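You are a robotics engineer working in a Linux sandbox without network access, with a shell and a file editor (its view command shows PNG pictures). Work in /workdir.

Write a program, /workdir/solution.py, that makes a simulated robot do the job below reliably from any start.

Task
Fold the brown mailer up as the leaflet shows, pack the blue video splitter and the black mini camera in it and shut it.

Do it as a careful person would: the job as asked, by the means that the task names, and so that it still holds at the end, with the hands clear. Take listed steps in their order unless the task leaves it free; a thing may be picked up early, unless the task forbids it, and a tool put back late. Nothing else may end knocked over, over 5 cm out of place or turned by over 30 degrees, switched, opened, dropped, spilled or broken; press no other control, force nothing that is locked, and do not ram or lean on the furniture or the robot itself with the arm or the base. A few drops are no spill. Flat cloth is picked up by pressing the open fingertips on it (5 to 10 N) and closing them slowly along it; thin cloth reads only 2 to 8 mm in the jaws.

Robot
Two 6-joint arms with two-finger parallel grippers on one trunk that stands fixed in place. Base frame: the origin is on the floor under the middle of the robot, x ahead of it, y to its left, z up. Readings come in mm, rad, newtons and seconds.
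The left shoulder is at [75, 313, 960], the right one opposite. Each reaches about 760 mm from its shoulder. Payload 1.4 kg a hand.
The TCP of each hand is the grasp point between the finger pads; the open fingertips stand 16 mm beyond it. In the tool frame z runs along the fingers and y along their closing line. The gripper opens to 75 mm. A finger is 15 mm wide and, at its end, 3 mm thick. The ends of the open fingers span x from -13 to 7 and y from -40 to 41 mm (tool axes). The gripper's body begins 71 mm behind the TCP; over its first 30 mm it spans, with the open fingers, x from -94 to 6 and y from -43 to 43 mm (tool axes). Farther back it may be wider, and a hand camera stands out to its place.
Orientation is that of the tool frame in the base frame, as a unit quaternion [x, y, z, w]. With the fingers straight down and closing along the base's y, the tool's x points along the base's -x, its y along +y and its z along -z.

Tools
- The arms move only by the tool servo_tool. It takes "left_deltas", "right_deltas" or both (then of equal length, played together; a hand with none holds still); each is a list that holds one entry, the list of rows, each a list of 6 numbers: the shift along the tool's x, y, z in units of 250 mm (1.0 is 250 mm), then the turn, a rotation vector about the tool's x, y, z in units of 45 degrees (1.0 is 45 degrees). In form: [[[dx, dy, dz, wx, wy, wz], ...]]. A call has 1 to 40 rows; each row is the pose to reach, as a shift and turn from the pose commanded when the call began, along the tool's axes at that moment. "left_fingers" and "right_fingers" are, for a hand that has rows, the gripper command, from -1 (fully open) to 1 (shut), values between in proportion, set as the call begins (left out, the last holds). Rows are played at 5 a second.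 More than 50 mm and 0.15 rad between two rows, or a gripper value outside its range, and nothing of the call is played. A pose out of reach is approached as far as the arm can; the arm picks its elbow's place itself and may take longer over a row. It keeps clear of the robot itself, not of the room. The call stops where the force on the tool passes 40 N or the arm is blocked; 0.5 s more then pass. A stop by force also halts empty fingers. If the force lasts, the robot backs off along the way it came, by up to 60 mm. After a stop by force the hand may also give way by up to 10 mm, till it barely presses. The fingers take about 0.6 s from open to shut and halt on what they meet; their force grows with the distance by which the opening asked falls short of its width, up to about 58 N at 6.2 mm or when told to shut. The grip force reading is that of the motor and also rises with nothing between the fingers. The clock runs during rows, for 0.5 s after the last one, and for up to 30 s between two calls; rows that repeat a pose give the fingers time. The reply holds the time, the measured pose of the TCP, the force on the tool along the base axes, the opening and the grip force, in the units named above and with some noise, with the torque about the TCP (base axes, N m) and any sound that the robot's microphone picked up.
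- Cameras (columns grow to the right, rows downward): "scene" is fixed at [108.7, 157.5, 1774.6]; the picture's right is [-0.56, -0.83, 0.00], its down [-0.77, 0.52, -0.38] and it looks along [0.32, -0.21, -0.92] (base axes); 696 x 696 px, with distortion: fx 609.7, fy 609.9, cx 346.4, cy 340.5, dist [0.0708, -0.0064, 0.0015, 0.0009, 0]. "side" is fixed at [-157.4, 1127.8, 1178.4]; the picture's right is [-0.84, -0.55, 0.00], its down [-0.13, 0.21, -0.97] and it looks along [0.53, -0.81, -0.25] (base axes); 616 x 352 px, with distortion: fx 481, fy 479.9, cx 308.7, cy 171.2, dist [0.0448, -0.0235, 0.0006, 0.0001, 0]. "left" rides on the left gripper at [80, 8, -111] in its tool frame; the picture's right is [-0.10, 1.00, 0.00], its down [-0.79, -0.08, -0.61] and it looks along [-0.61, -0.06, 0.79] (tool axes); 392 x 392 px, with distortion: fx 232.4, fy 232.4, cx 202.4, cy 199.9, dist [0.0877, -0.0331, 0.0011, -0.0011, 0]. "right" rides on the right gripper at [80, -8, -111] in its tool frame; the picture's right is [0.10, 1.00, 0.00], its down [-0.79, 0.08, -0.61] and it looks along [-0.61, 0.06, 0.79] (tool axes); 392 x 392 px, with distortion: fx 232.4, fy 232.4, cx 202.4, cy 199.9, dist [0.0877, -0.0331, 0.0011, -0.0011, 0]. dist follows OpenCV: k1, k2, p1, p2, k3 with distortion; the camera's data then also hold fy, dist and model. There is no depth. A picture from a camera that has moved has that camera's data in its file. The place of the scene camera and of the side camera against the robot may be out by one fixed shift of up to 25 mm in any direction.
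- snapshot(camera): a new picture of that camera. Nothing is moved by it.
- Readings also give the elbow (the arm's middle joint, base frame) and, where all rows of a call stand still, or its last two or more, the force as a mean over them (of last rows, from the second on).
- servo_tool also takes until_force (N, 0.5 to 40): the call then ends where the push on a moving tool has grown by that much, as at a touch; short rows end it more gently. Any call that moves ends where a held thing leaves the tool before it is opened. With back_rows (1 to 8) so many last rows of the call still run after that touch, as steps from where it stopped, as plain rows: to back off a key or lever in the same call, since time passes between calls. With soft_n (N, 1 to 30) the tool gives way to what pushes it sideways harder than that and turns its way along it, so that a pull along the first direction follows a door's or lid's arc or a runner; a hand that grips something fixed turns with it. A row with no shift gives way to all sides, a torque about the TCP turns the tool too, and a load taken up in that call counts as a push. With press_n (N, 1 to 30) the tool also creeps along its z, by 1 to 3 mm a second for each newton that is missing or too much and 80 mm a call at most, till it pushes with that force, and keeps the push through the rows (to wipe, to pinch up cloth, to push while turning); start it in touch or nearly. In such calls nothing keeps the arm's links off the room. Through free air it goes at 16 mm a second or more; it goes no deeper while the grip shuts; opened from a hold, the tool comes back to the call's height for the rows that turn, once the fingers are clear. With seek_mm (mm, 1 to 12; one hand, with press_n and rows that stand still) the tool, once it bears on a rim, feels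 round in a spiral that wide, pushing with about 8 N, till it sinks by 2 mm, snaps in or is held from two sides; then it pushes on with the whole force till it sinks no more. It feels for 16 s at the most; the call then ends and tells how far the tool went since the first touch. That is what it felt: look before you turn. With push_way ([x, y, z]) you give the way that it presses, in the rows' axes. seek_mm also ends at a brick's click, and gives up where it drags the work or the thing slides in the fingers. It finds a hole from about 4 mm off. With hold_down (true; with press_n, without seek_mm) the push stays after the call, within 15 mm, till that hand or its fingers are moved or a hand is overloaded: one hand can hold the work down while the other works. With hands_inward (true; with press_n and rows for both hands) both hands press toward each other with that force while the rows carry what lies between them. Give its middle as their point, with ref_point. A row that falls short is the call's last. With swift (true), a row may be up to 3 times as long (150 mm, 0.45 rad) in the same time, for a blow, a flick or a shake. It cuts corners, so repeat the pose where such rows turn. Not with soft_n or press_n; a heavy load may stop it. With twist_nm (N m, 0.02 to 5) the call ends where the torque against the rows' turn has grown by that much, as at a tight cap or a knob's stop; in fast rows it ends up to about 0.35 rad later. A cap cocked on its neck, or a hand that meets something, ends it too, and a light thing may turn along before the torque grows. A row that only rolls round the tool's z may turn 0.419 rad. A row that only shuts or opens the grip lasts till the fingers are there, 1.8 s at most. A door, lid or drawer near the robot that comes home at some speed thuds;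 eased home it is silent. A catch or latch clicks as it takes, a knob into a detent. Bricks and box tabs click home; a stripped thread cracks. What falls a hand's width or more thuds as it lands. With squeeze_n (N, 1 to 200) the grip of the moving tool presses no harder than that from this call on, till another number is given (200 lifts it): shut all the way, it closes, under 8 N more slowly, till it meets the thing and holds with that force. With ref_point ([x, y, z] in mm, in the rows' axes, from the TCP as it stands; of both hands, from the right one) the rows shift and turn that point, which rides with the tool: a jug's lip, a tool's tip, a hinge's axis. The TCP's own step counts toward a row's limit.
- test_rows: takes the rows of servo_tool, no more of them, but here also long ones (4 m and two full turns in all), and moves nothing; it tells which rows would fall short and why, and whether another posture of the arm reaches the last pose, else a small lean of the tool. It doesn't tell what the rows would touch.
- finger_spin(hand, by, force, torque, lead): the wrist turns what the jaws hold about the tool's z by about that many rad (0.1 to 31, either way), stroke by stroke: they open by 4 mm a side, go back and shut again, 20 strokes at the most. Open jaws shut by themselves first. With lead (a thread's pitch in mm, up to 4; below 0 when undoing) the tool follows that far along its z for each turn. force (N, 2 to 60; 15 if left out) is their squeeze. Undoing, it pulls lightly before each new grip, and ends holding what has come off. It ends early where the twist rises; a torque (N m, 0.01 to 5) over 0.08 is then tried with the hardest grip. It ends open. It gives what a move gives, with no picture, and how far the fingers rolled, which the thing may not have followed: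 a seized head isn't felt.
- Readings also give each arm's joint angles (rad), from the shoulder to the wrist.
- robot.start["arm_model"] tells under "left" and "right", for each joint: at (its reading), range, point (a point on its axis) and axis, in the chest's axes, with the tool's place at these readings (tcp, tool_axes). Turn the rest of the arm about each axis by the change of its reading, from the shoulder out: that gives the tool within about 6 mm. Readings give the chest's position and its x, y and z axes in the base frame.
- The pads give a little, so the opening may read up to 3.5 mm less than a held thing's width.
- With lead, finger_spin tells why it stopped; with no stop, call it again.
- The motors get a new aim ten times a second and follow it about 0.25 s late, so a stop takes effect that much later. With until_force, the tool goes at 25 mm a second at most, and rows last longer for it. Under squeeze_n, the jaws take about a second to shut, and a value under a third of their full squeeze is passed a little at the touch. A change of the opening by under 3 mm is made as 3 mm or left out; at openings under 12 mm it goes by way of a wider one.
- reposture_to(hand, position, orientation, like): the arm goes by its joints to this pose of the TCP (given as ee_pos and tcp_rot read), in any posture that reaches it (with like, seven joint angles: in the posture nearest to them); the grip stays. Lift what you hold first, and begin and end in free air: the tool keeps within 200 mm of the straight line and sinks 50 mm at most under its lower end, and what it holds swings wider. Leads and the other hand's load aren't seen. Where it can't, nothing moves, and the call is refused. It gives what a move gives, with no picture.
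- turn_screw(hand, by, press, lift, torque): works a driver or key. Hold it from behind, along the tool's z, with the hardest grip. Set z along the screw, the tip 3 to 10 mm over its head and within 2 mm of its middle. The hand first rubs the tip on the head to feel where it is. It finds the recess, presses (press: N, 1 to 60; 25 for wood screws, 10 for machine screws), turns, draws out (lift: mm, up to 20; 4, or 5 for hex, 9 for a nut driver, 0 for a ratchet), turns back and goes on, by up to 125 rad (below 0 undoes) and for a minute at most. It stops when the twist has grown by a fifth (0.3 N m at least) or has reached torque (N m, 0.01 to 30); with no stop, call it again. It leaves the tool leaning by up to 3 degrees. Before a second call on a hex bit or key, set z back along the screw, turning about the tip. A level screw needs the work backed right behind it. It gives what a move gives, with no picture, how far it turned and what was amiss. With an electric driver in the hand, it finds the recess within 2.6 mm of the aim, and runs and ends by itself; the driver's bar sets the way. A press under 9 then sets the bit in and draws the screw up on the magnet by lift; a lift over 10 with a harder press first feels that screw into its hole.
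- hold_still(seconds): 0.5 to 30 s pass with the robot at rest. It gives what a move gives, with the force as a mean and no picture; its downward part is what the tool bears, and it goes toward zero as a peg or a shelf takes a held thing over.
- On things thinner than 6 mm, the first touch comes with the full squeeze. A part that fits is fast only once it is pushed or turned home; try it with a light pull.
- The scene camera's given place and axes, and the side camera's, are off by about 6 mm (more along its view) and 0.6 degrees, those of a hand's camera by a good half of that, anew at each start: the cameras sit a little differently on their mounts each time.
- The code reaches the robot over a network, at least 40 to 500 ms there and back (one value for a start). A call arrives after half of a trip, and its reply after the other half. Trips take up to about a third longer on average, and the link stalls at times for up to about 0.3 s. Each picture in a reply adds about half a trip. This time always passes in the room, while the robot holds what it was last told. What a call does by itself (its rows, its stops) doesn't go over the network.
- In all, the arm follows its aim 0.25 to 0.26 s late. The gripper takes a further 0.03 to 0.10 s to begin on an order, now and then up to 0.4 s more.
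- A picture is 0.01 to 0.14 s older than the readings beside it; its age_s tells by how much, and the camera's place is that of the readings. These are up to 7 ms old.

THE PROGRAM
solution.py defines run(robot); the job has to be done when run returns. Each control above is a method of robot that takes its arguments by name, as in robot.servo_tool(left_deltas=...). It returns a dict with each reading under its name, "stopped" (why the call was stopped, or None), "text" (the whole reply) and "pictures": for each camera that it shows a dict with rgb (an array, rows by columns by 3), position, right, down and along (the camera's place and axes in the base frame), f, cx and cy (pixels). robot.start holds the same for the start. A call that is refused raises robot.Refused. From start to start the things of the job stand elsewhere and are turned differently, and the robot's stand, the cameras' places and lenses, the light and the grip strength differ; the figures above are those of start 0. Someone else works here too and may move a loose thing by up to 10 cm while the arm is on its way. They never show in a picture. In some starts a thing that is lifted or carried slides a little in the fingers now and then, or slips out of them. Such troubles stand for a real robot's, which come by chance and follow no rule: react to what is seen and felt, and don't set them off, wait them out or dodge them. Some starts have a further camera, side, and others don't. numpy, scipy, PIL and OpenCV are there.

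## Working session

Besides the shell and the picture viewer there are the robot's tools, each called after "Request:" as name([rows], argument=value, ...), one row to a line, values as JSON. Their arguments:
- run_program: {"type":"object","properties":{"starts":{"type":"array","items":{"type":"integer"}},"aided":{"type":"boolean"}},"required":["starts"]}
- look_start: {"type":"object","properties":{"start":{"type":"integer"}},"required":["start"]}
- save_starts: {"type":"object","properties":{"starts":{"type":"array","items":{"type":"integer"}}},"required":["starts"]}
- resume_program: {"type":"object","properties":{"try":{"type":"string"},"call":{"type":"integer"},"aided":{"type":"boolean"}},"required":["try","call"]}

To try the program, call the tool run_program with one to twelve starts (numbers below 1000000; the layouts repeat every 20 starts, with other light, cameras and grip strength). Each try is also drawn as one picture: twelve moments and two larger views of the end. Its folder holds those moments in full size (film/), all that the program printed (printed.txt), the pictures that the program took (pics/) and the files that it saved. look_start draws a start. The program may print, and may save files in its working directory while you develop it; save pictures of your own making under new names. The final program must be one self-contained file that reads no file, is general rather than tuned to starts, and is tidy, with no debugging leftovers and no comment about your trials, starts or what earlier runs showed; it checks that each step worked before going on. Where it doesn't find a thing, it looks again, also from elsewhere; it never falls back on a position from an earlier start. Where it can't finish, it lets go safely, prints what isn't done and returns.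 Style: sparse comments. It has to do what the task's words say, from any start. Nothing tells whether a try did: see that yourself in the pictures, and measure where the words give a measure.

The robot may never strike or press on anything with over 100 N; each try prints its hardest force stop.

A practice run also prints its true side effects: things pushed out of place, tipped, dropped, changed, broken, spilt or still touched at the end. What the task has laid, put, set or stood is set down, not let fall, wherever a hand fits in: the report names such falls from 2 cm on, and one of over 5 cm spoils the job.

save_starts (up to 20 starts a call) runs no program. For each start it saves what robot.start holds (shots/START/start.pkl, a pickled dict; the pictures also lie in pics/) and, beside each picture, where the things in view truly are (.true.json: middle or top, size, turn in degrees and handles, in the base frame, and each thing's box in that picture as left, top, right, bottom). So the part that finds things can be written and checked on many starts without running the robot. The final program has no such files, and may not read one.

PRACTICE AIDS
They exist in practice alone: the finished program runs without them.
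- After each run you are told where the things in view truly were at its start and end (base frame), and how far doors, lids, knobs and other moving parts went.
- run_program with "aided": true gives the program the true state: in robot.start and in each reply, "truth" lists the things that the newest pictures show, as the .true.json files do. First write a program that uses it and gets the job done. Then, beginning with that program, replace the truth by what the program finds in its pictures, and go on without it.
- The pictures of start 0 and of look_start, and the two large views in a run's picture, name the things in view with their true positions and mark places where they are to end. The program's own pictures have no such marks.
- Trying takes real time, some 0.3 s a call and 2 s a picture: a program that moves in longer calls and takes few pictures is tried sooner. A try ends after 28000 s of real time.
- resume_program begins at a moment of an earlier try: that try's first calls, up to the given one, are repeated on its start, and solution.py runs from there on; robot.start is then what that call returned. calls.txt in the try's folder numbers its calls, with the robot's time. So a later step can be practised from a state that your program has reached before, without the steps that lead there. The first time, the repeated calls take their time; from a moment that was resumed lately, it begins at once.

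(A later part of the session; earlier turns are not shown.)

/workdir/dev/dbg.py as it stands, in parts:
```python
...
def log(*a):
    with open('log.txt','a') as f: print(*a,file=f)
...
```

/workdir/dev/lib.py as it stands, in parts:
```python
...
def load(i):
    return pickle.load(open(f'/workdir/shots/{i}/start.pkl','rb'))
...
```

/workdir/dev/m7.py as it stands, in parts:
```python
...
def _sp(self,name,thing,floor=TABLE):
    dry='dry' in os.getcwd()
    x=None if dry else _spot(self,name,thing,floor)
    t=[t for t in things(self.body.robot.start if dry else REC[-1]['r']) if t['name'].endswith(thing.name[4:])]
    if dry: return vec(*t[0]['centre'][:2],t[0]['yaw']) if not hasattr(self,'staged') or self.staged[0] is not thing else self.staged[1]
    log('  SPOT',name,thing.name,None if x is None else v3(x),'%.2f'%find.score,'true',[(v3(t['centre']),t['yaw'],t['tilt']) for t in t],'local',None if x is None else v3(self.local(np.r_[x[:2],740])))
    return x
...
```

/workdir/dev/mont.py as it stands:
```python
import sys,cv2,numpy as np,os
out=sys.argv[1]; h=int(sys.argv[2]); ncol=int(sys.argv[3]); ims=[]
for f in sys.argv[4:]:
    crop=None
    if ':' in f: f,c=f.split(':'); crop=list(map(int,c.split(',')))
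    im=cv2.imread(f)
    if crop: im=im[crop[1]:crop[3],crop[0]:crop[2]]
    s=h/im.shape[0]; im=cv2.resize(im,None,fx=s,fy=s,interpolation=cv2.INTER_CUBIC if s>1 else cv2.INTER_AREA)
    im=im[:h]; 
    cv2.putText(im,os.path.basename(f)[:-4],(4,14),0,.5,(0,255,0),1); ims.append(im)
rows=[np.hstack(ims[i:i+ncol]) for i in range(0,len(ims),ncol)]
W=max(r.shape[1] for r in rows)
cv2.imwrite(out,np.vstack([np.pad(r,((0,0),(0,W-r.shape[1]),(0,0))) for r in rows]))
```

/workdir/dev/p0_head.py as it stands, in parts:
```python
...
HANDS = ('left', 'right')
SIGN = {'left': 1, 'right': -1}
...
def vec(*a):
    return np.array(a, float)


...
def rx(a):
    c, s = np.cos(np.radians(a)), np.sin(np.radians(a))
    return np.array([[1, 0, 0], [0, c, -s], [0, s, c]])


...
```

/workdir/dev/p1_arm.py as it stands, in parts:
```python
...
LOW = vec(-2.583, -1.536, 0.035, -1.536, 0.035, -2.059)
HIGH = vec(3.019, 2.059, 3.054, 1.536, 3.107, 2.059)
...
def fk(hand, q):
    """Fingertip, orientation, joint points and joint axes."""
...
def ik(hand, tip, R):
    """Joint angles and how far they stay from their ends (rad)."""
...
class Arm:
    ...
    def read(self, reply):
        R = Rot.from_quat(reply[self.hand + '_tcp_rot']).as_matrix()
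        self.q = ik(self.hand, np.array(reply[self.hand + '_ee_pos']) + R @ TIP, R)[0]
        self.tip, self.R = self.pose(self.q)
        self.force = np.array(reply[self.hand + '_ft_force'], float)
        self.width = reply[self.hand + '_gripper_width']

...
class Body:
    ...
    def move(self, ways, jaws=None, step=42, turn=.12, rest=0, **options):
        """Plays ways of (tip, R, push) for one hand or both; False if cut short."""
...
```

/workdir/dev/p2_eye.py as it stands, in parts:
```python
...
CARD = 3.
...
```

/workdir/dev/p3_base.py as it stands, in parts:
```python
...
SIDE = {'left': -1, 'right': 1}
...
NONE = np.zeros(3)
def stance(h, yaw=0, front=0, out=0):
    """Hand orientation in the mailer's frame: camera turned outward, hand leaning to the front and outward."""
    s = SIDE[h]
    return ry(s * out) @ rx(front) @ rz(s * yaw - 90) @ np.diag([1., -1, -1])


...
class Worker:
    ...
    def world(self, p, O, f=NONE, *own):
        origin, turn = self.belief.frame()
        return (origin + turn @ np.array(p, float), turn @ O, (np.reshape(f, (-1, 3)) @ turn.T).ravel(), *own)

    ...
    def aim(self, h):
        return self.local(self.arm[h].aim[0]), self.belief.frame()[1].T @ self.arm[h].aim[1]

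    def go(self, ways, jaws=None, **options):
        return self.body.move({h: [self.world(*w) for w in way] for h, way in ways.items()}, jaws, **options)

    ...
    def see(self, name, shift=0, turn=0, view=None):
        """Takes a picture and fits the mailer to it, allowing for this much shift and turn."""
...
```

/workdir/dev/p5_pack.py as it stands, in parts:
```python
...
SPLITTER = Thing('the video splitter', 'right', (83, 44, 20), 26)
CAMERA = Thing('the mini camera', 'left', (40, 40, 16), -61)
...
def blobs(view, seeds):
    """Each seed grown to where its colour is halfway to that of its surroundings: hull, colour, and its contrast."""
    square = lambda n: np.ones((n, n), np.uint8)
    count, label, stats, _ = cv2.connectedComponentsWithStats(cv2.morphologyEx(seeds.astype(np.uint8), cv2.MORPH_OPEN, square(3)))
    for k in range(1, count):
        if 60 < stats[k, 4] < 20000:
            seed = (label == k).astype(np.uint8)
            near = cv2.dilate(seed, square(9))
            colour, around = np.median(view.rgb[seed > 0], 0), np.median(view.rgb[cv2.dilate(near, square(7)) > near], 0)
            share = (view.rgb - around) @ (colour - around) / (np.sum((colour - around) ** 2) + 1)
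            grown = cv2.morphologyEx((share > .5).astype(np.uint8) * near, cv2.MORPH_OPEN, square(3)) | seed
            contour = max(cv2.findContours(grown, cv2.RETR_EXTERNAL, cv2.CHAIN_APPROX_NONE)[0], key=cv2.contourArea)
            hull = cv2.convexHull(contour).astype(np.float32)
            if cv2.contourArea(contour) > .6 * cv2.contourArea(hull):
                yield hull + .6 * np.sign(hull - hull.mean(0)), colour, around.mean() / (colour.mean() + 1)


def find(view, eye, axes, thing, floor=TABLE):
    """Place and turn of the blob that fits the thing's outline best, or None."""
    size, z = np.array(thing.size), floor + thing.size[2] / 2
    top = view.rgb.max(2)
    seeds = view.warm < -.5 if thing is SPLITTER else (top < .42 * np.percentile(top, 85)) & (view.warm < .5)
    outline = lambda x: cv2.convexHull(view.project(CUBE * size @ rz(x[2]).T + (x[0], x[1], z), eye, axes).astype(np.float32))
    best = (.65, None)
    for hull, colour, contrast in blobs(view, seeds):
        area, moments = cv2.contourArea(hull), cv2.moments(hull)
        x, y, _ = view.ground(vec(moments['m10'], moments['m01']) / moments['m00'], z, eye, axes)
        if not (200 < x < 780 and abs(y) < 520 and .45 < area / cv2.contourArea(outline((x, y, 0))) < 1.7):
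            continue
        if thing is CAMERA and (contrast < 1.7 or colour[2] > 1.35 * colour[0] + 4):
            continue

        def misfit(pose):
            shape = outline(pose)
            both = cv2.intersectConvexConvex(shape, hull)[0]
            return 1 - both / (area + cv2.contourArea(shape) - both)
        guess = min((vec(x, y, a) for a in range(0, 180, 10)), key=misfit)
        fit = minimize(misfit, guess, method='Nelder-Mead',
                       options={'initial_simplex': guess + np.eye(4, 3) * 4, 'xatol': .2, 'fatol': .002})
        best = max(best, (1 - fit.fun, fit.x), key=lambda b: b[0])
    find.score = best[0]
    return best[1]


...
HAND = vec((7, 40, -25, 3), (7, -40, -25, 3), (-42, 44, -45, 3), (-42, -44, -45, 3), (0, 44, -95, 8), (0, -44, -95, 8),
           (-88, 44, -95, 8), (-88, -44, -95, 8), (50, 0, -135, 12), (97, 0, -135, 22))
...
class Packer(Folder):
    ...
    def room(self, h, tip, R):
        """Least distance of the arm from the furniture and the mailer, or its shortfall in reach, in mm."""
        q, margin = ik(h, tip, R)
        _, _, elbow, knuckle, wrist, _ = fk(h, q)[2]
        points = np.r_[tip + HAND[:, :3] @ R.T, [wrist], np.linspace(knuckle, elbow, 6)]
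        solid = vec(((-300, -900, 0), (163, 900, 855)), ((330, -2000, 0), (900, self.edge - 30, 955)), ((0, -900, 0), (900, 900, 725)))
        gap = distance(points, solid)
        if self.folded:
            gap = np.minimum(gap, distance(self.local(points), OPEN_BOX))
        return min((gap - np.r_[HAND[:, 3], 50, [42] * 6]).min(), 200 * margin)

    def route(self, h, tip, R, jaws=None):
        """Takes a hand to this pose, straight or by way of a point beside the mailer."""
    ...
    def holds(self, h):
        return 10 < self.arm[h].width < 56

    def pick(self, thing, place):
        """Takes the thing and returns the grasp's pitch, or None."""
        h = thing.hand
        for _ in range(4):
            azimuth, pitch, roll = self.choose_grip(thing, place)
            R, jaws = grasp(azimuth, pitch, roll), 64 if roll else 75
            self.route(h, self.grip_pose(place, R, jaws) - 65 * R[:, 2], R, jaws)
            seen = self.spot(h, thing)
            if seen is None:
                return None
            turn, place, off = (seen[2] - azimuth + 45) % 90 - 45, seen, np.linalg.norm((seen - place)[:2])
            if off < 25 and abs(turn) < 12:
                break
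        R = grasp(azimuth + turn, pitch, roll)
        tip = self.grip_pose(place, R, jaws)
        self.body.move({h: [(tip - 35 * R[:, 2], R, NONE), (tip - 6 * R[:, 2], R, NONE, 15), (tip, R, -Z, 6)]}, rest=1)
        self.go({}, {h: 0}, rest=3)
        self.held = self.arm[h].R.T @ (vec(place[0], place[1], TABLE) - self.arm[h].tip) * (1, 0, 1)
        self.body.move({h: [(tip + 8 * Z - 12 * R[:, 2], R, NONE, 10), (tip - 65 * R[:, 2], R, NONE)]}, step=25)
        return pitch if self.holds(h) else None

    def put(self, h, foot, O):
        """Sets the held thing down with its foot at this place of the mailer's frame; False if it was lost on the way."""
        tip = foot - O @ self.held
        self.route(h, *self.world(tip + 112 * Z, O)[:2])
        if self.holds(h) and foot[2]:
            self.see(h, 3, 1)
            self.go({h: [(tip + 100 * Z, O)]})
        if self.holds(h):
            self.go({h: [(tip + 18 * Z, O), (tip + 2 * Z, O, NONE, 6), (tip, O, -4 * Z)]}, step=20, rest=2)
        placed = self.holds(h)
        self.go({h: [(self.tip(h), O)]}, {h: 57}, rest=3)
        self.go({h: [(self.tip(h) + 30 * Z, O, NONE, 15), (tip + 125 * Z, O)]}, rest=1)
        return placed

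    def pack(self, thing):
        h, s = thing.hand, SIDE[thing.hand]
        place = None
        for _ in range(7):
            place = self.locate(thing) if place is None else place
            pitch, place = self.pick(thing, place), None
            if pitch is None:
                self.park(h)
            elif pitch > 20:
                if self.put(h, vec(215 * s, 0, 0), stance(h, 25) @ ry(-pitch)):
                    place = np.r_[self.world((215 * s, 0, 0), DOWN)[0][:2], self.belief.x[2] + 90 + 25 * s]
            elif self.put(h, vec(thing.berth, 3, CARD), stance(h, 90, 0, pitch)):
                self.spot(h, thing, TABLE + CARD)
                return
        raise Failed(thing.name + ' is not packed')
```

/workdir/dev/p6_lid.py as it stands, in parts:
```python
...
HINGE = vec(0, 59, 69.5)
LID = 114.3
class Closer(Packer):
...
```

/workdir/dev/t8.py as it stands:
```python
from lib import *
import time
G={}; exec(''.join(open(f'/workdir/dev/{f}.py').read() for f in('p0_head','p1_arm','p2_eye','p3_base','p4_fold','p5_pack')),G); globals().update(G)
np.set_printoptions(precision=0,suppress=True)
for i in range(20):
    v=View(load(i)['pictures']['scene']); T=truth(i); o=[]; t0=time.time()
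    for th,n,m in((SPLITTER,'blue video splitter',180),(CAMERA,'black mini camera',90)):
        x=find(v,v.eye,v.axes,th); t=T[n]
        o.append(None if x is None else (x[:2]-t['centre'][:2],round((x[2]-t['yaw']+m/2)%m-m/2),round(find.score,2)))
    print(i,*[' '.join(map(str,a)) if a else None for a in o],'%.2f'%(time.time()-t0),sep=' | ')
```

View /tmp/a.png

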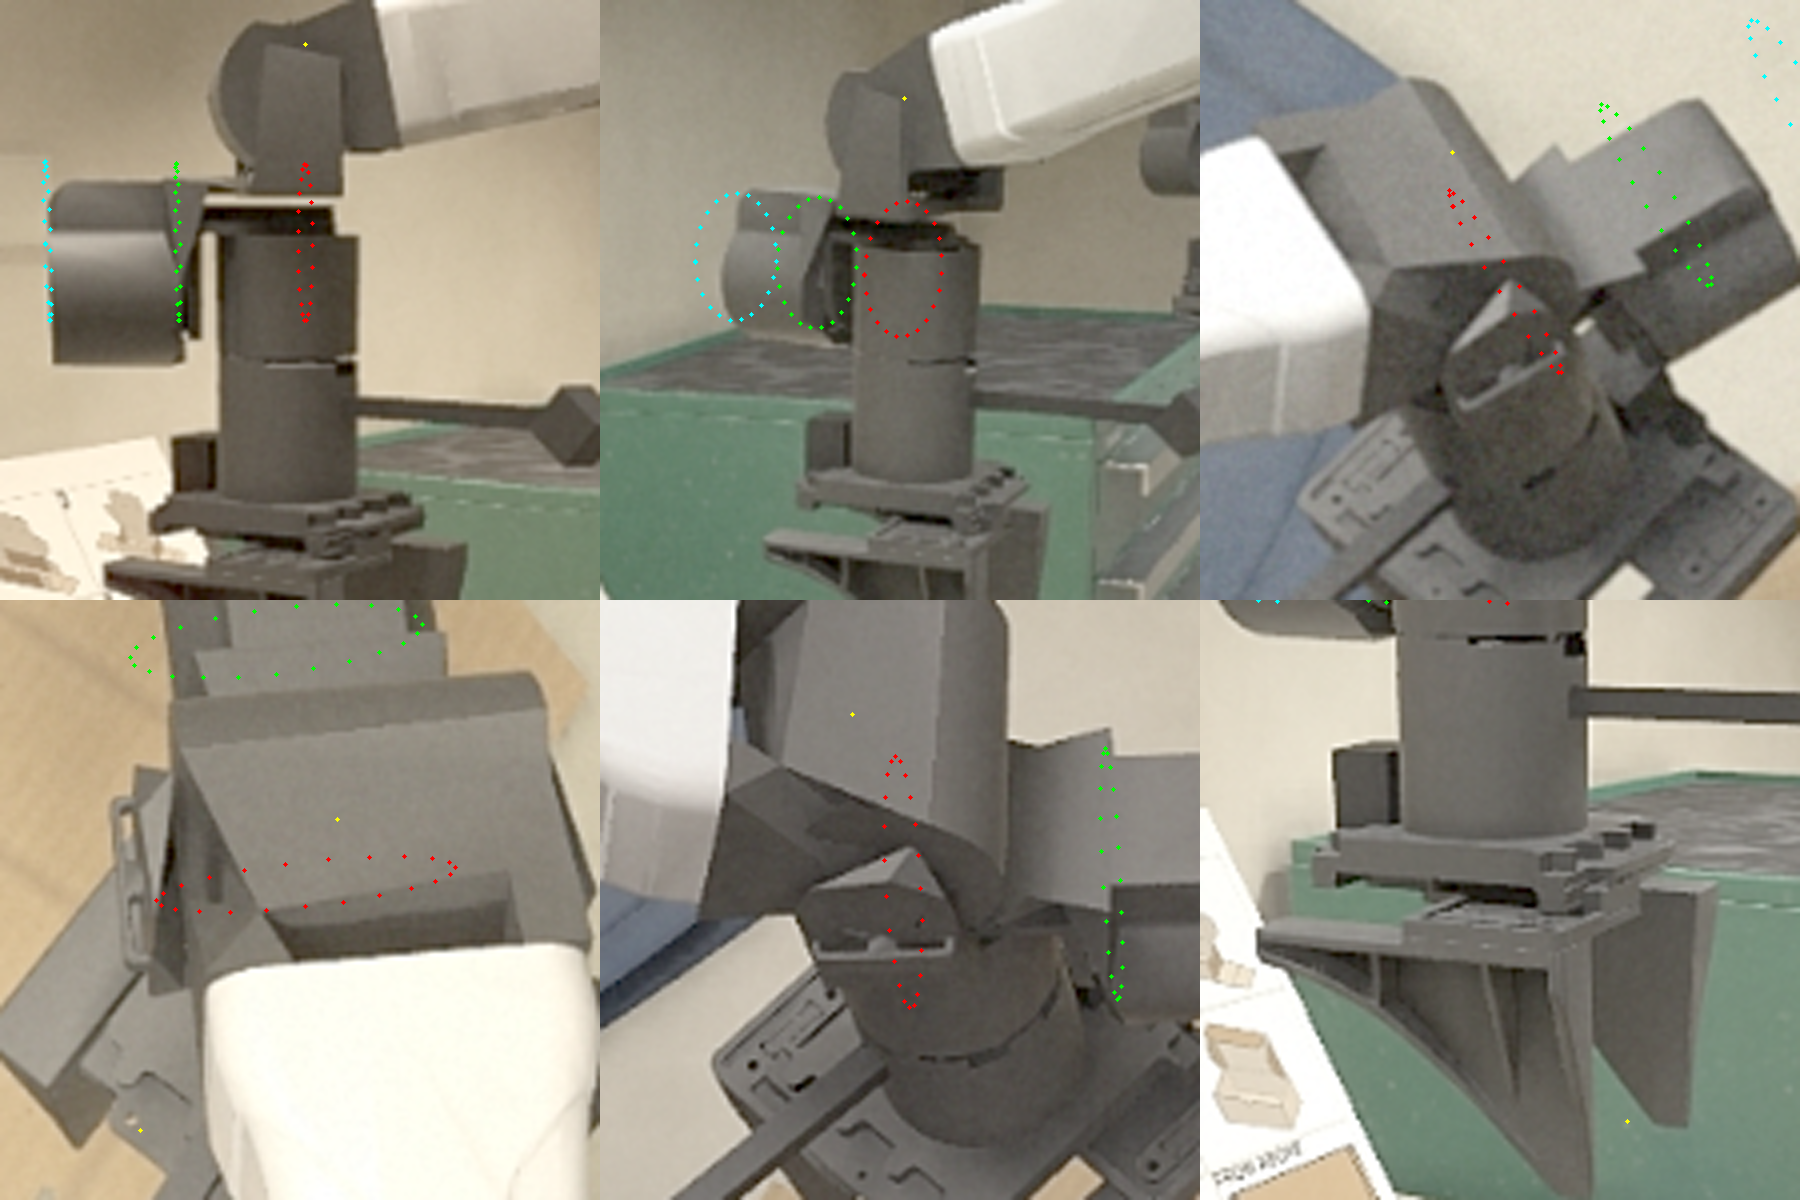

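```bash
cd /workdir/runs/022_start13; python3 - <<'E'
import pickle,numpy as np
R=pickle.load(open('log.pkl','rb'))
for r in R:
    if 169<=r['n']<=173 and r['call']!='snapshot':
        x=r['r']; print(r['n'],x['time_s'],x['left_ee_pos'],np.round(np.degrees(x['left_joint angles']),1),x['left_ft_force'],x['left_moment'],[ (t['centre'],t['tilt']) for t in x['truth'] if 'mini' in t['name']])
E
ls film; cd /workdir; python3 dev/mont.py /tmp/a.png 700 2 runs/022_start13/pics/208_left.png runs/022_start13/pics/206_scene.png:100,150,400,450
```

```text
169 366.4 [620.9, 181.5, 820.1] [13.  63.2  0.  46.1 45.3 99.2 20.7] [-6.4, 1.4, -0.6] [-0.09, -0.02, -0.05] [([660.0, 191.0, 751.0], 0)]
171 369.2 [671.1, 182.9, 800.7] [11.7 80.9  0.  17.1 50.4 98.1 18.4] [-3.5, 0.2, 10.3] [0.27, 0.16, 0.03] [([660.0, 191.0, 751.0], 0)]
172 371.4 [648.1, 189.4, 761.5] [11.6 85.8  0.  13.9 55.4 98.3 18.3] [-1.6, -0.1, 3.4] [-0.01, -0.03, 0.04] [([660.0, 197.0, 751.0], 0)]
173 373.1 [618.3, 184.7, 813.2] [12.8 64.6  0.  44.6 46.7 98.7 19.4] [10.6, -2.2, -0.4] [-0.01, 0.09, -0.06] [([655.0, 190.0, 822.0], 2)]
00_237s.png
01_265s.png
02_280s.png
03_316s.png
04_328s.png
05_360s.png
06_380s.png
07_385s.png
08_397s.png
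09_421s.png
10_434s.png
11_458s.png
```

View /tmp/a.png

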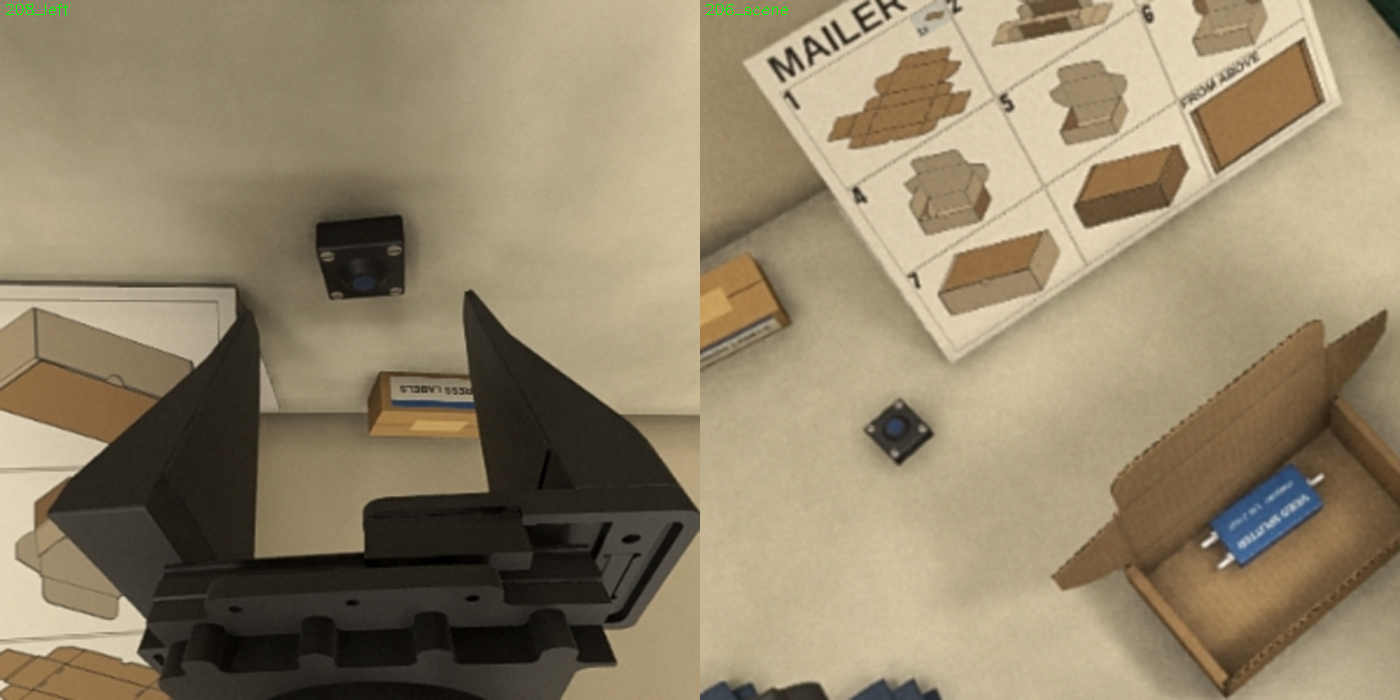

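```bash
cd /workdir/dev; python3 - <<'E'
s=open('p5_pack.py').read()
s=s.replace("""    count, label, stats, _ = cv2.connectedComponentsWithStats(cv2.morphologyEx(seeds.astype(np.uint8), cv2.MORPH_OPEN, square(3)))
""","""    seeds = cv2.morphologyEx(cv2.morphologyEx(seeds.astype(np.uint8), cv2.MORPH_CLOSE, square(3)), cv2.MORPH_OPEN, square(3))
    count, label, stats, _ = cv2.connectedComponentsWithStats(seeds)
""")
s=s.replace("""    seeds = view.warm < -.5 if thing is SPLITTER else (top < .42 * np.percentile(top, 85)) & (view.warm < .5)
""","""    if thing is SPLITTER:
        seeds = [view.warm < level for level in (-.55, -.3, -.05)]
    else:
        seeds = [(top < level * np.percentile(top, 85)) & (view.warm < .5) for level in (.25, .4, .56)]
""")
s=s.replace("for hull, colour, contrast in blobs(view, seeds):","for hull, colour, contrast in (blob for seed in seeds for blob in blobs(view, seed)):")
s=s.replace("""        if thing is CAMERA and (contrast < 1.7 or colour[2] > 1.35 * colour[0] + 4):
""","""        blue = colour[2] > 1.3 * colour[0] + 4
        if blue != (thing is SPLITTER) or not blue and contrast < 1.6:
""")
s=s.replace("""        q, margin = ik(h, tip, R)
        _, _, elbow, knuckle, wrist, _ = fk(h, q)[2]
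        points = np.r_[tip + HAND[:, :3] @ R.T, [wrist], np.linspace(knuckle, elbow, 6)]
""","""        q = ik(h, tip, R)[0]
        (_, _, elbow, knuckle, wrist, _), axes = fk(h, q)[2:]
        points = np.r_[tip + HAND[:, :3] @ R.T, [wrist, wrist + 62 * SIGN[h] * axes[4]], np.linspace(knuckle, elbow, 6)]
""")
s=s.replace("""        return min((gap - np.r_[HAND[:, 3], 50, [42] * 6]).min(), 200 * margin)
""","""        q = q - self.arm[h].offset
        return min((gap - np.r_[HAND[:, 3], 35, 38, [42] * 6]).min(), 200 * np.r_[q - LOW, HIGH - q].min(), 100 * (q[2] - .55))
""")
s=s.replace("""        self.body.move({h: [(tip - 35 * R[:, 2], R, NONE), (tip - 6 * R[:, 2], R, NONE, 15), (tip, R, -Z, 6)]}, rest=1)
""","""        self.body.move({h: [(tip - 35 * R[:, 2], R, NONE, 15), (tip - 6 * R[:, 2], R, NONE, 10), (tip, R, -Z, 4)]}, rest=2)
""")
a=s.index("    def put("); b=s.index("    def pack(")
s=s[:a]+'''    def put(self, h, foot, O):
        """Sets the held thing down with its foot at this place of the mailer's frame; False if it was lost on the way."""
        tip = foot - O @ self.held + 22 * abs(O[2, 1]) * Z
        above = lambda z: (tip + z * (Z - 1.3 * abs(O[2, 1]) * V), O)
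        self.route(h, *self.world(*above(104))[:2])
        if self.holds(h) and foot[2]:
            self.see(h, 3, 1)
            self.go({h: [above(96)]})
        if self.holds(h):
            self.go({h: [above(16), (*above(2), NONE, 6), (tip, O, -3 * Z)]}, step=16, rest=2)
        placed = self.holds(h)
        if placed:
            self.go({h: [above(3)]}, {h: self.arm[h].width + 11}, rest=3)
        self.go({h: [(*above(max(30, self.aim(h)[0][2] - tip[2])), NONE, 12), above(115)]}, step=25, rest=1)
        return placed

'''+s[b:]
s=s.replace("vec(thing.berth, 3, CARD), stance(h, 90, 0, pitch))","vec(thing.berth, 18, CARD), rx(22) @ stance(h, 90, 0, pitch))")
open('p5_pack.py','w').write(s)
s=open('m7.py').read()
s=s.replace("    x=None if dry else _spot","    x=None if dry else _spot")
open('m7.py','w').write(s)
E
python3 t8.py | cut -c1-70 | awk 'NR%2==0'; sh build.sh p4_fold.py p5_pack.py p6_lid.py dbg.py m7.py; python3 dry.py 13 0 4
```

```text
1 | [-26.  -6.] -2 0.88 | [-25. -15.] 1 0.89 | 0.39
3 | [-9.  9.] 1 0.95 | [-10.  -1.] -3 0.93 | 0.32
5 | [ -5. -12.] 1 0.88 | [ -6. -22.] 2 0.92 | 0.43
7 | [ 3. -3.] -1 0.88 | [ 2. -9.] 3 0.93 | 0.38
9 | [-2. -1.] 0 0.88 | [-219.   15.] -17 0.84 | 0.29
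11 | [ 3. 18.] -1 0.92 | [ 5. 10.] 1 0.92 | 0.39
13 | [-21.  14.] -1 0.91 | [-20.  11.] -1 0.89 | 0.39
15 | [-11.  -2.] -1 0.89 | [ -7. -11.] 4 0.89 | 0.48
17 | [9. 4.] 0 0.91 | None | 0.34
19 | [-17.   2.] -1 0.88 | [-17.  -8.] -4 0.95 | 0.44
   grip the video splitter 643,-294,-82 98,15,18 room 17
   grip the mini camera 660,191,100 190,30,0 room 6
   grip the mini camera 385,202,-25 245,5,0 room 25
start 13 time 160 calls 66
   grip the video splitter 634,-148,117 117,30,18 room 20
   grip the video splitter 385,-78,25 205,25,0 room 25
   grip the video splitter 385,-78,25 205,25,0 room 25
   grip the video splitter 385,-78,25 205,25,0 room 25
   grip the video splitter 385,-78,25 205,25,0 room 25
   grip the video splitter 385,-78,25 205,25,0 room 25
   grip the video splitter 385,-78,25 205,25,0 room 25
start 0 time 127 calls 59
   grip the video splitter 674,-166,27 207,35,0 room 14
   grip the video splitter 385,-128,25 205,25,0 room 26
   grip the video splitter 385,-128,25 205,25,0 room 26
   grip the video splitter 385,-128,25 205,25,0 room 26
   grip the video splitter 385,-128,25 205,25,0 room 26
   grip the video splitter 385,-128,25 205,25,0 room 26
   grip the video splitter 385,-128,25 205,25,0 room 26
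start 4 time 121 calls 59
```

Request:
resume_program(try="021_start13", call=150, aided=true)

```text
start 13: the program ran to its end; ended at 506 s after 79 calls; force stops 0; side effects: none; picture: runs/023_start13/film.png
truly, at the start (base frame, mm): brown mailer middle [376.0, 4.0, 741.0], turned -97.0 degrees; blue video splitter middle [643.0, -294.0, 750.0], turned -82.0 degrees; brown mailer inside top [380.0, 3.0, 743.0], turned -97.0 degrees; black mini camera middle [660.0, 191.0, 751.0], turned 100.0 degrees; folded work shorts middle [408.0, 428.0, 764.0], turned -89.0 degrees; folded work shorts middle [402.0, 419.0, 748.0], turned -91.0 degrees; top tool cabinet drawer middle [551.0, -750.0, 872.0], slid to 0.0 (shut 0.0, open 375.0); brown mailer left inner wall middle [403.0, 219.0, 741.0], turned to 0.0 degrees (shut 90.0, open 0.0); second tool cabinet drawer middle [551.0, -750.0, 779.0], slid to 0.0 (shut 0.0, open 375.0); brown mailer right inner wall middle [348.0, -211.0, 741.0], turned to 0.0 degrees (shut 90.0, open 0.0); brown mailer left wall top middle [398.0, 182.0, 741.0], turned to 0.0 degrees (shut 90.0, open 0.0); brown mailer right wall top middle [353.0, -175.0, 741.0], turned to 0.0 degrees (shut 90.0, open 0.0); third tool cabinet drawer middle [551.0, -750.0, 685.0], slid to 0.0 (shut 0.0, open 375.0); brown mailer left front ear middle [301.0, 146.0, 741.0], turned to -0.0 degrees (shut 90.0, open 0.0); brown mailer left outer wall middle [394.0, 145.0, 741.0], turned to -0.0 degrees (shut 90.0, open 0.0); brown mailer right outer wall middle [358.0, -137.0, 741.0], turned to -0.0 degrees (shut 90.0, open 0.0)
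truly, at the end (base frame, mm): brown mailer middle [376.0, -9.0, 741.0], turned -82.0 degrees; blue video splitter middle [398.0, -33.0, 753.0], turned 100.0 degrees; brown mailer inside top [380.0, -8.0, 743.0], turned -82.0 degrees; black mini camera middle [381.0, 51.0, 754.0], turned -82.0 degrees; brown mailer tuck flap middle [426.0, -2.0, 953.0], turned to 20.9 degrees (shut 90.0, open 0.0); brown mailer lid middle [435.0, -1.0, 867.0], turned to -1.1 degrees (shut 90.0, open 0.0); brown mailer front wall middle [317.0, -17.0, 775.0], turned to 89.3 degrees (shut 90.0, open 0.0); brown mailer right lid wing middle [431.0, -115.0, 868.0], turned to 53.5 degrees (shut 90.0, open 0.0); brown mailer left lid wing middle [400.0, 108.0, 868.0], turned to 51.3 degrees (shut 90.0, open 0.0); brown mailer right wall top middle [390.0, -113.0, 810.0], turned to 89.7 degrees (shut 90.0, open 0.0); brown mailer left wall top middle [361.0, 95.0, 810.0], turned to 87.9 degrees (shut 90.0, open 0.0); brown mailer back wall middle [434.0, -1.0, 776.0], turned to 89.9 degrees (shut 90.0, open 0.0); brown mailer right front ear middle [357.0, -118.0, 774.0], turned to 89.5 degrees (shut 90.0, open 0.0); brown mailer right outer wall middle [390.0, -116.0, 776.0], turned to 89.6 degrees (shut 90.0, open 0.0); brown mailer right inner wall middle [389.0, -109.0, 776.0], turned to 89.7 degrees (shut 90.0, open 0.0); brown mailer left inner wall middle [362.0, 91.0, 776.0], turned to 91.5 degrees (shut 90.0, open 0.0)
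truly, parts that move: top tool cabinet drawer slides from 0 (shut) to 375 (open) mm: 0 at the start, 0 to 0 on the way, 0 at the end; brown mailer left inner wall turns from 90 (shut) to 0 (open) degrees: 0 at the start, 0 to 91.5 on the way, 91.5 at the end; second tool cabinet drawer slides from 0 (shut) to 375 (open) mm: 0 at the start, 0 to 0 on the way, 0 at the end; brown mailer right inner wall turns from 90 (shut) to 0 (open) degrees: 0 at the start, 0 to 89.7 on the way, 89.7 at the end; brown mailer left wall top turns from 90 (shut) to 0 (open) degrees: 0 at the start, 0 to 88.6 on the way, 87.9 at the end; brown mailer right wall top turns from 90 (shut) to 0 (open) degrees: 0 at the start, 0 to 90.2 on the way, 89.7 at the end; third tool cabinet drawer slides from 0 (shut) to 375 (open) mm: 0 at the start, 0 to 0 on the way, 0 at the end; brown mailer left front ear turns from 90 (shut) to 0 (open) degrees: -0 at the start, -0 to 89.5 on the way, 89.5 at the end
```

```bash
cd /workdir; cat > dev/lg.sh <<'E'
#!/bin/sh
# lg.sh run [from-regex]
cd /workdir/runs/$1*; sed -n "/${2:-.}/,\$p" log.txt | sed -E 's/ (lbe|lfe|liw|low|lwt|rbe|rfe|riw|row|rwt|bw|fw|lo|lt|li|ro|rt|ri|b)=(8[789]|9[0123])//g; s/; the commanded pose is now the measured one//' | cut -c1-190
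E
chmod +x dev/lg.sh; dev/lg.sh 023
```

```text
== end call 150 wall 1
== park call 150 wall 1
route:12 #151 324s L -314,-120,250 e-1,0,-0 F0,-2,-1 w74/0 @388,-11,-87
rise:3 #152 326s R 108,-8,127 e-0,-0,2 F1,0,-2 w36/0 @388,-11,-87
route:12 #153 328s R 266,-157,248 e-1,-1,-2 F-1,-1,-1 w75/0 @388,-11,-87
== splitter call 153 wall 7
  SPOT scene the video splitter 627,-296,97 0.89 true [('643,-294,750', -82.0, 0)] local 296,230,0
  GRIP 97,15,12 room 18
route:12 #155 333s R 277,216,71 e-2,-1,0 F0,-9,-1 w64/0 @388,-11,-87
  SPOT right the video splitter 635,-301,98 0.94 true [('643,-294,750', -82.0, 0)] local 302,237,0
pick:15 #157 336s R 301,237,8 e-0,-1,-2 F0,-6,1 w64/0 @388,-11,-87
pick:16 #158 338s R 301,238,10 e-0,-0,0 F-1,2,3 w44/59 @388,-11,-87
pick:18 #159 340s R 285,220,66 e0,-4,-5 F1,7,-1 w44/58 @388,-11,-87
route:12 #160 346s R 28,-42,118 e1,-6,-6 F0,1,0 w44/59 @388,-11,-87
  see right OK 131 183 pose 374.0,-14.0,-86.7 moved -5.5,0.2,-0.3 f=89
put:7 #162 348s R 30,-39,110 e2,-6,-7 F-1,1,0 w44/59 @388,-11,-87
put:9 #163 352s R 27,12,21 e0,-2,0 F1,-3,6 w44/56 @386,-11,-87
put:12 #164 354s R 26,14,23 e-1,1,0 F-2,2,-1 w55/0 @384,-11,-87
put:13 #165 356s R 27,-41,137 e-1,1,2 F-0,1,-1 w55/0 @384,-11,-87
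  SPOT right the video splitter 394,-36,95 0.93 true [('405,-36,753', 94.0, 0)] local 23,18,0
route:12 #167 361s R 268,-152,249 e-0,-3,-1 F-0,-2,-2 w75/0 @384,-11,-87
== camera call 167 wall 55
  SPOT scene the mini camera 644,188,10 0.89 true [('660,191,751', 100.0, 0)] local -186,281,0
  GRIP 190,30,0 room 29
route:12 #169 368s L -181,249,62 e1,-1,1 F-1,-4,1 w74/0 @384,-11,-87
  SPOT left the mini camera 649,187,9 0.96 true [('660,191,751', 100.0, 0)] local -185,286,0
pick:15 #171 372s L -186,283,4 e-1,-4,-1 F-1,-7,1 w74/0 @384,-11,-87
pick:16 #172 374s L -186,285,4 e-1,-2,-1 F0,-1,2 w39/59 @384,-11,-87
pick:18 #173 375s L -182,250,57 e0,-4,-4 F1,7,-2 w39/59 @384,-11,-87
route:12 #174 381s L -216,-5,108 e-1,-4,0 F0,2,-1 w39/59 @384,-11,-87
put:9 #175 384s L -217,-9,2 e-1,-8,-2 F-1,-2,8 w39/59 @384,-11,-87
put:12 #176 386s L -215,-8,4 e-0,-7,-2 F0,1,-2 w50/0 @384,-11,-87
put:13 #177 388s L -214,-1,120 e1,-0,1 F0,0,-2 w50/0 @384,-11,-87
  GRIP 248,5,0 room 24
route:12 #178 392s L -208,-3,66 e-1,0,-0 F-1,-2,-0 w75/0 @384,-11,-87
  SPOT left the mini camera 356,201,68 0.97 true [('369,204,751', 69.0, 0)] local -216,-6,0
pick:15 #180 396s L -216,-13,0 e-2,-6,-2 F1,-1,3 w75/0 @384,-11,-87
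pick:16 #181 398s L -215,-10,-0 e-1,-4,-2 F-0,-1,1 w39/59 @384,-11,-87
pick:18 #182 400s L -208,-11,66 e1,-2,-1 F-1,-3,-2 w39/59 @384,-11,-87
route:12 #183 406s L -63,-36,113 e1,-3,-2 F-2,-1,-0 w39/59 @384,-11,-87
  see left OK 206 218 pose 370.5,-14.9,-86.7 moved -3.5,-0.9,0.0 f=89
put:7 #185 408s L -65,-33,104 e-1,-4,-3 F-1,-1,2 w39/59 @384,-11,-87
put:9 #186 411s L -65,14,10 e-1,-4,-0 F-1,-3,5 w39/59 @384,-11,-87
put:12 #187 413s L -64,18,16 e0,2,2 F2,1,-2 w50/0 @383,-11,-87
put:13 #188 415s L -63,-41,127 e1,-3,2 F-0,1,-1 w50/0 @382,-11,-86
  SPOT left the mini camera 382,46,2 0.94 true [('394,49,754', -87.0, 0)] local -60,15,0
route:12 #190 418s L -215,-20,152 e0,-0,2 F0,1,0 w50/0 @382,-11,-86
== flap call 190 wall 131
route:12 #191 423s R 174,58,184 e0,-1,-1 F-1,-3,-1 w50/0 @382,-11,-86
  see right OK 249 260 pose 370.8,-15.7,-86.3 moved 0.3,-0.8,0.3 f=89
take_wing:3 #193 425s R 133,59,141 e0,0,-0 F-0,-3,0 w50/0 @382,-11,-86
take_wing:4 #194 427s R 133,58,140 e0,-1,-1 F1,1,3 w2/60 @383,-11,-86
crease_fla:3 #195 428s R 134,58,140 e1,-1,-2 F1,-0,5 w2/59 @383,-11,-86
crease_fla:6 #196 431s L 35,83,276 e-0,-1,-2 F-5,-5,-4 w0/45 @383,-11,-86
crease_fla:10 #197 434s L 37,36,225 e2,7,5 F1,6,4 w0/46 | R 131,68,139 e-2,8,-2 F1,-4,2 w2/59 rlw=8 tf=25 @382,-17,-77
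crease_fla:10 #198 436s L 38,33,210 e3,20,23 F2,4,7 w0/46 | R 129,66,139 e-4,7,-2 F0,2,5 w2/59 rlw=8 tf=41 @382,-17,-77
crease_fla:10 #199 437s L 40,41,199 e5,25,31 F-1,1,9 w0/45 | R 129,64,139 e-4,5,-2 F0,2,5 w2/59 rlw=8 tf=49 @382,-17,-77
crease_fla:11 #200 439s L -24,-16,247 e1,-1,3 F3,2,0 w0/45 | R 129,62,140 e-4,3,-1 F0,-0,1 w2/58 rlw=15 tf=22 @365,-25,-70
== wings call 200 wall 171
route:12 #201 444s L -175,59,186 e-1,-0,1 F1,-3,-1 w50/0 tf=22 @382,-4,-84
  see left OK 189 203 pose 368.7,-8.6,-84.9 moved -2.1,7.1,1.4 f=89 f=22
take_wing:3 #203 446s L -132,57,142 e1,-1,1 F-1,-1,1 w50/0 tf=22 @382,-5,-84
take_wing:4 #204 448s L -133,57,140 e0,-2,-1 F-1,2,2 w2/59 tf=22 @382,-5,-84
crease_win:3 #205 451s L -123,32,142 e-1,-1,0 F-0,2,0 w2/59 | R 120,32,142 e-3,-1,1 F1,3,-1 w2/59 llw=44 rlw=46 tf=22 @382,-5,-83
crease_win:3 #206 454s L -105,23,142 e0,-1,1 F-4,-0,1 w2/59 | R 104,24,141 e-2,1,-0 F2,-2,-2 w2/59 llw=73 rlw=78 tf=22 @384,-8,-82
crease_win:3 #207 456s L -125,34,141 e-0,-1,-0 F-2,-3,-0 w2/59 | R 124,37,141 e-1,1,-0 F-1,-3,-0 w2/60 llw=38 rlw=43 tf=22 @383,-7,-82
crease_win:4 #208 458s L -125,34,141 e-1,-1,-0 F0,-2,-0 w18/0 | R 125,35,140 e0,-1,-2 F0,-3,-1 w18/0 llw=36 rlw=39 tf=22 @383,-7,-82
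crease_win:5 #209 459s L -149,17,180 e1,0,6 F2,3,1 w18/0 | R 151,18,174 e1,1,-0 F-0,1,-2 w18/0 llw=36 rlw=39 tf=22 @383,-7,-82
== tuckw call 209 wall 218
tuck_wings:5 #210 462s L -164,53,203 e-1,0,-2 F0,-5,-1 w0/45 | R 162,51,203 e0,-2,-1 F-2,-5,-1 w0/46 llw=36 rlw=39 tf=22 @383,-7,-82
tuck_wings:6 #211 465s L -111,17,151 e3,-5,1 F-1,4,0 w0/45 | R 109,17,149 e-5,-5,-0 F2,4,0 w0/46 llw=68 rlw=75 tf=22 @376,-9,-82
tuck_wings:8 #212 467s L -92,18,152 e4,-0,2 F-3,-2,-1 w0/44 | R 90,18,150 e-6,-0,1 F2,2,-0 w0/45 llw=98 rlw=102 tf=22 @376,-9,-82
tuck_wings:9 #213 469s L -88,-22,123 e8,-6,4 F0,1,1 w0/44 | R 87,-22,120 e-8,-6,2 F0,3,0 w0/45 llw=92 rlw=91 tf=22 @376,-9,-82
tuck_wings:10 #214 471s L -87,-37,89 e8,-8,2 F-1,-0,3 w0/44 | R 87,-36,86 e-8,-8,-1 F1,1,1 w0/45 llw=76 rlw=79 @377,-9,-82
tuck_wings:11 #215 473s L -142,-31,149 e-0,-2,2 F-2,-0,-3 w0/45 | R 142,-29,148 e-0,-0,0 F2,0,-1 w0/45 llw=51 rlw=54 tf=22 @377,-9,-82
== tuckf call 215 wall 243
tuck_flap:3 #216 478s L -15,-34,198 e-0,-1,-1 F-4,-1,-1 w66/0 | R 230,-41,129 e0,-1,-1 F-1,-3,-0 w0/45 llw=51 rlw=54 tf=22 @377,-9,-82
  see left OK 54 62 pose 369.0,-12.7,-82.0 moved 0.3,-4.1,2.9 f=90 f=22 lw=51 rw=54
tuck_flap:5 #218 481s L -21,-44,127 e-6,-11,-7 F1,1,0 w66/0 llw=51 rlw=54 tf=21 @377,-9,-82
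tuck_flap:8 #219 482s L -22,-48,119 e-7,-16,-8 F0,0,0 w56/0 llw=51 rlw=54 tf=21 @377,-9,-82
tuck_flap:8 #220 484s L -22,-44,113 e-7,-16,-10 F2,2,-0 w50/0 llw=51 rlw=54 tf=21 @377,-9,-82
tuck_flap:8 #221 486s L -23,-41,109 e-8,-16,-11 F2,2,0 w45/0 llw=51 rlw=54 tf=21 @377,-9,-82
tuck_flap:8 #222 487s L -22,-35,107 e-7,-14,-12 F2,1,-0 w39/0 llw=51 rlw=54 tf=21 @377,-9,-82
tuck_flap:11 #223 489s L -25,-42,88 e-10,-14,-18 F-1,-0,1 w39/0 llw=51 rlw=54 @377,-9,-82
tuck_flap:11 #224 491s L -20,-40,81 e-5,-8,-10 F-1,1,3 w39/0 llw=51 rlw=54 @377,-9,-82
tuck_flap:12 #225 492s L -20,-37,85 e-5,-5,-6 F-1,0,4 w49/0 llw=51 rlw=54 @377,-9,-82
tuck_flap:13 #226 494s L -29,-66,136 e-0,-2,0 F1,1,-1 w50/0 llw=51 rlw=54 tf=21 @376,-9,-82
== press call 226 wall 271
press_lid:3 #227 499s L -23,-56,44 e-23,-20,-29 F1,-0,0 w0/46 llw=51 @376,-9,-82
press_lid:4 #228 502s L 0,-37,160 e0,-1,1 F-1,-0,-2 w0/45 llw=51 rlw=54 tf=21 @376,-9,-82
wait #229 506s  llw=51 rlw=54 tf=21 @376,-9,-82
== end call 229 wall 280
```

```bash
cd /workdir/dev; cat > t10.py <<'E'
from lib import *
G={}; exec(''.join(open(f'/workdir/dev/{f}.py').read() for f in('p0_head','p1_arm','p2_eye','p3_base','p4_fold','p5_pack','p6_lid')),G); globals().update(G)
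class R_: start=load(0)
j=Closer(R_); 
np.set_printoptions(precision=2,suppress=True)
for x,y in((395,-40),(395,30),(395,105)):
    j.belief.x[:3]=(x,y,-90); j.edge=y-310
    for out in (20,35,50,65,80):
        o=[]
        for f in (0,40,80,100,118):
            T=rx(f); p,O=j.world(HINGE+LID*Z+T@(-62,0,36),T@stance('left',90,0,out))[:2]; o.append('%4.0f'%j.room('left',p,O))
        print(y,out,*o,ik('left',p,O)[0])
E
python3 t10.py
```

```text
-40 20    7  137   79  -87 -169 [ 0.92  1.28  2.15 -2.38  2.04 -2.  ]
-40 35   53  155   49  -97 -169 [ 0.79  1.24  2.31 -2.38  1.68 -1.91]
-40 50   83  164   29  -97 -160 [ 0.63  1.18  2.4  -2.34  1.28 -1.86]
-40 65  100  147   21  -80 -135 [ 0.47  1.09  2.43 -2.21  0.88 -1.85]
-40 80   56   83   19  -45  -85 [ 0.34  0.96  2.4  -1.96  0.5  -1.9 ]
30 20   35  156   52 -129 -207 [ 0.76  1.31  2.35 -2.57  1.9  -1.92]
30 35   68  162   28 -141 -209 [ 0.59  1.3   2.46 -2.58  1.5  -1.84]
30 50   88  146   15 -135 -199 [ 0.4   1.24  2.51 -2.53  1.06 -1.78]
30 65   85  111   15 -108 -172 [ 0.23  1.13  2.5  -2.4   0.65 -1.75]
30 80   32   45   21  -68 -125 [ 0.12  1.    2.44 -2.16  0.29 -1.77]
105 20   36  161   24 -178 -245 [ 0.52  1.38  2.49 -2.76  1.68 -1.81]
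105 35   54  139   15 -185 -246 [ 0.3   1.37  2.54 -2.77  1.23 -1.72]
105 50   63  115   16 -166 -235 [ 0.09  1.3   2.54 -2.71  0.78 -1.63]
105 65   57   75   36 -135 -221 [-0.05  1.2   2.46 -2.64  0.39 -1.51]
105 80   -9  -54   -7 -200 -304 [-0.13  1.21  2.13 -3.06  0.09 -0.77]
```

```bash
cd /workdir/dev; cat > t10.py <<'E'
from lib import *
G={}; exec(''.join(open(f'/workdir/dev/{f}.py').read() for f in('p0_head','p1_arm','p2_eye','p3_base','p4_fold','p5_pack','p6_lid')),G); globals().update(G)
class R_: start=load(0)
j=Closer(R_); 
for x,y in((395,-40),(395,30),(395,105)):
  j.belief.x[:3]=(x,y,-90); j.edge=y-310
  for h in HANDS:
    o=[]
    for out in (0,20,40,60):
        for th in (0,-25):
            ok=[]
            for f in range(0,150,3):
                T=rx(th+f); p,O=j.world(HINGE+rx(th)@(LID*Z)+T@(SIDE[h]*(20+out*.7),0,36),T@stance(h,90,0,out))[:2]
                if j.room(h,p,O)>10: ok.append(f)
            o.append('%3d..%3d'%(min(ok),max(ok)) if ok else '   --   ')
        o.append('|')
    print('%4d'%y,h[0],*o)
E
python3 t10.py
```

```text
 -40 l  21.. 93  54..117 |   6.. 87  39..114 |   0.. 84  24..111 |   0.. 81  12..108 |
 -40 r   9.. 87  42..114 |   0.. 84  30..108 |   0.. 81  21..105 |   0.. 78  12..105 |
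  30 l  12.. 87  42..114 |   0.. 84  30..111 |   0.. 81  21..105 |   0.. 78  12..105 |
  30 r  21.. 90  51..117 |   3.. 87  36..114 |   0.. 84  24..108 |   0.. 81  12..108 |
 105 l   6.. 84  33..111 |   0.. 81  27..105 |   0.. 78  21..105 |   0.. 81  21..108 |
 105 r  36.. 96  66..123 |  15.. 93  48..120 |   0.. 87  30..114 |   0.. 84  12..111 |
```

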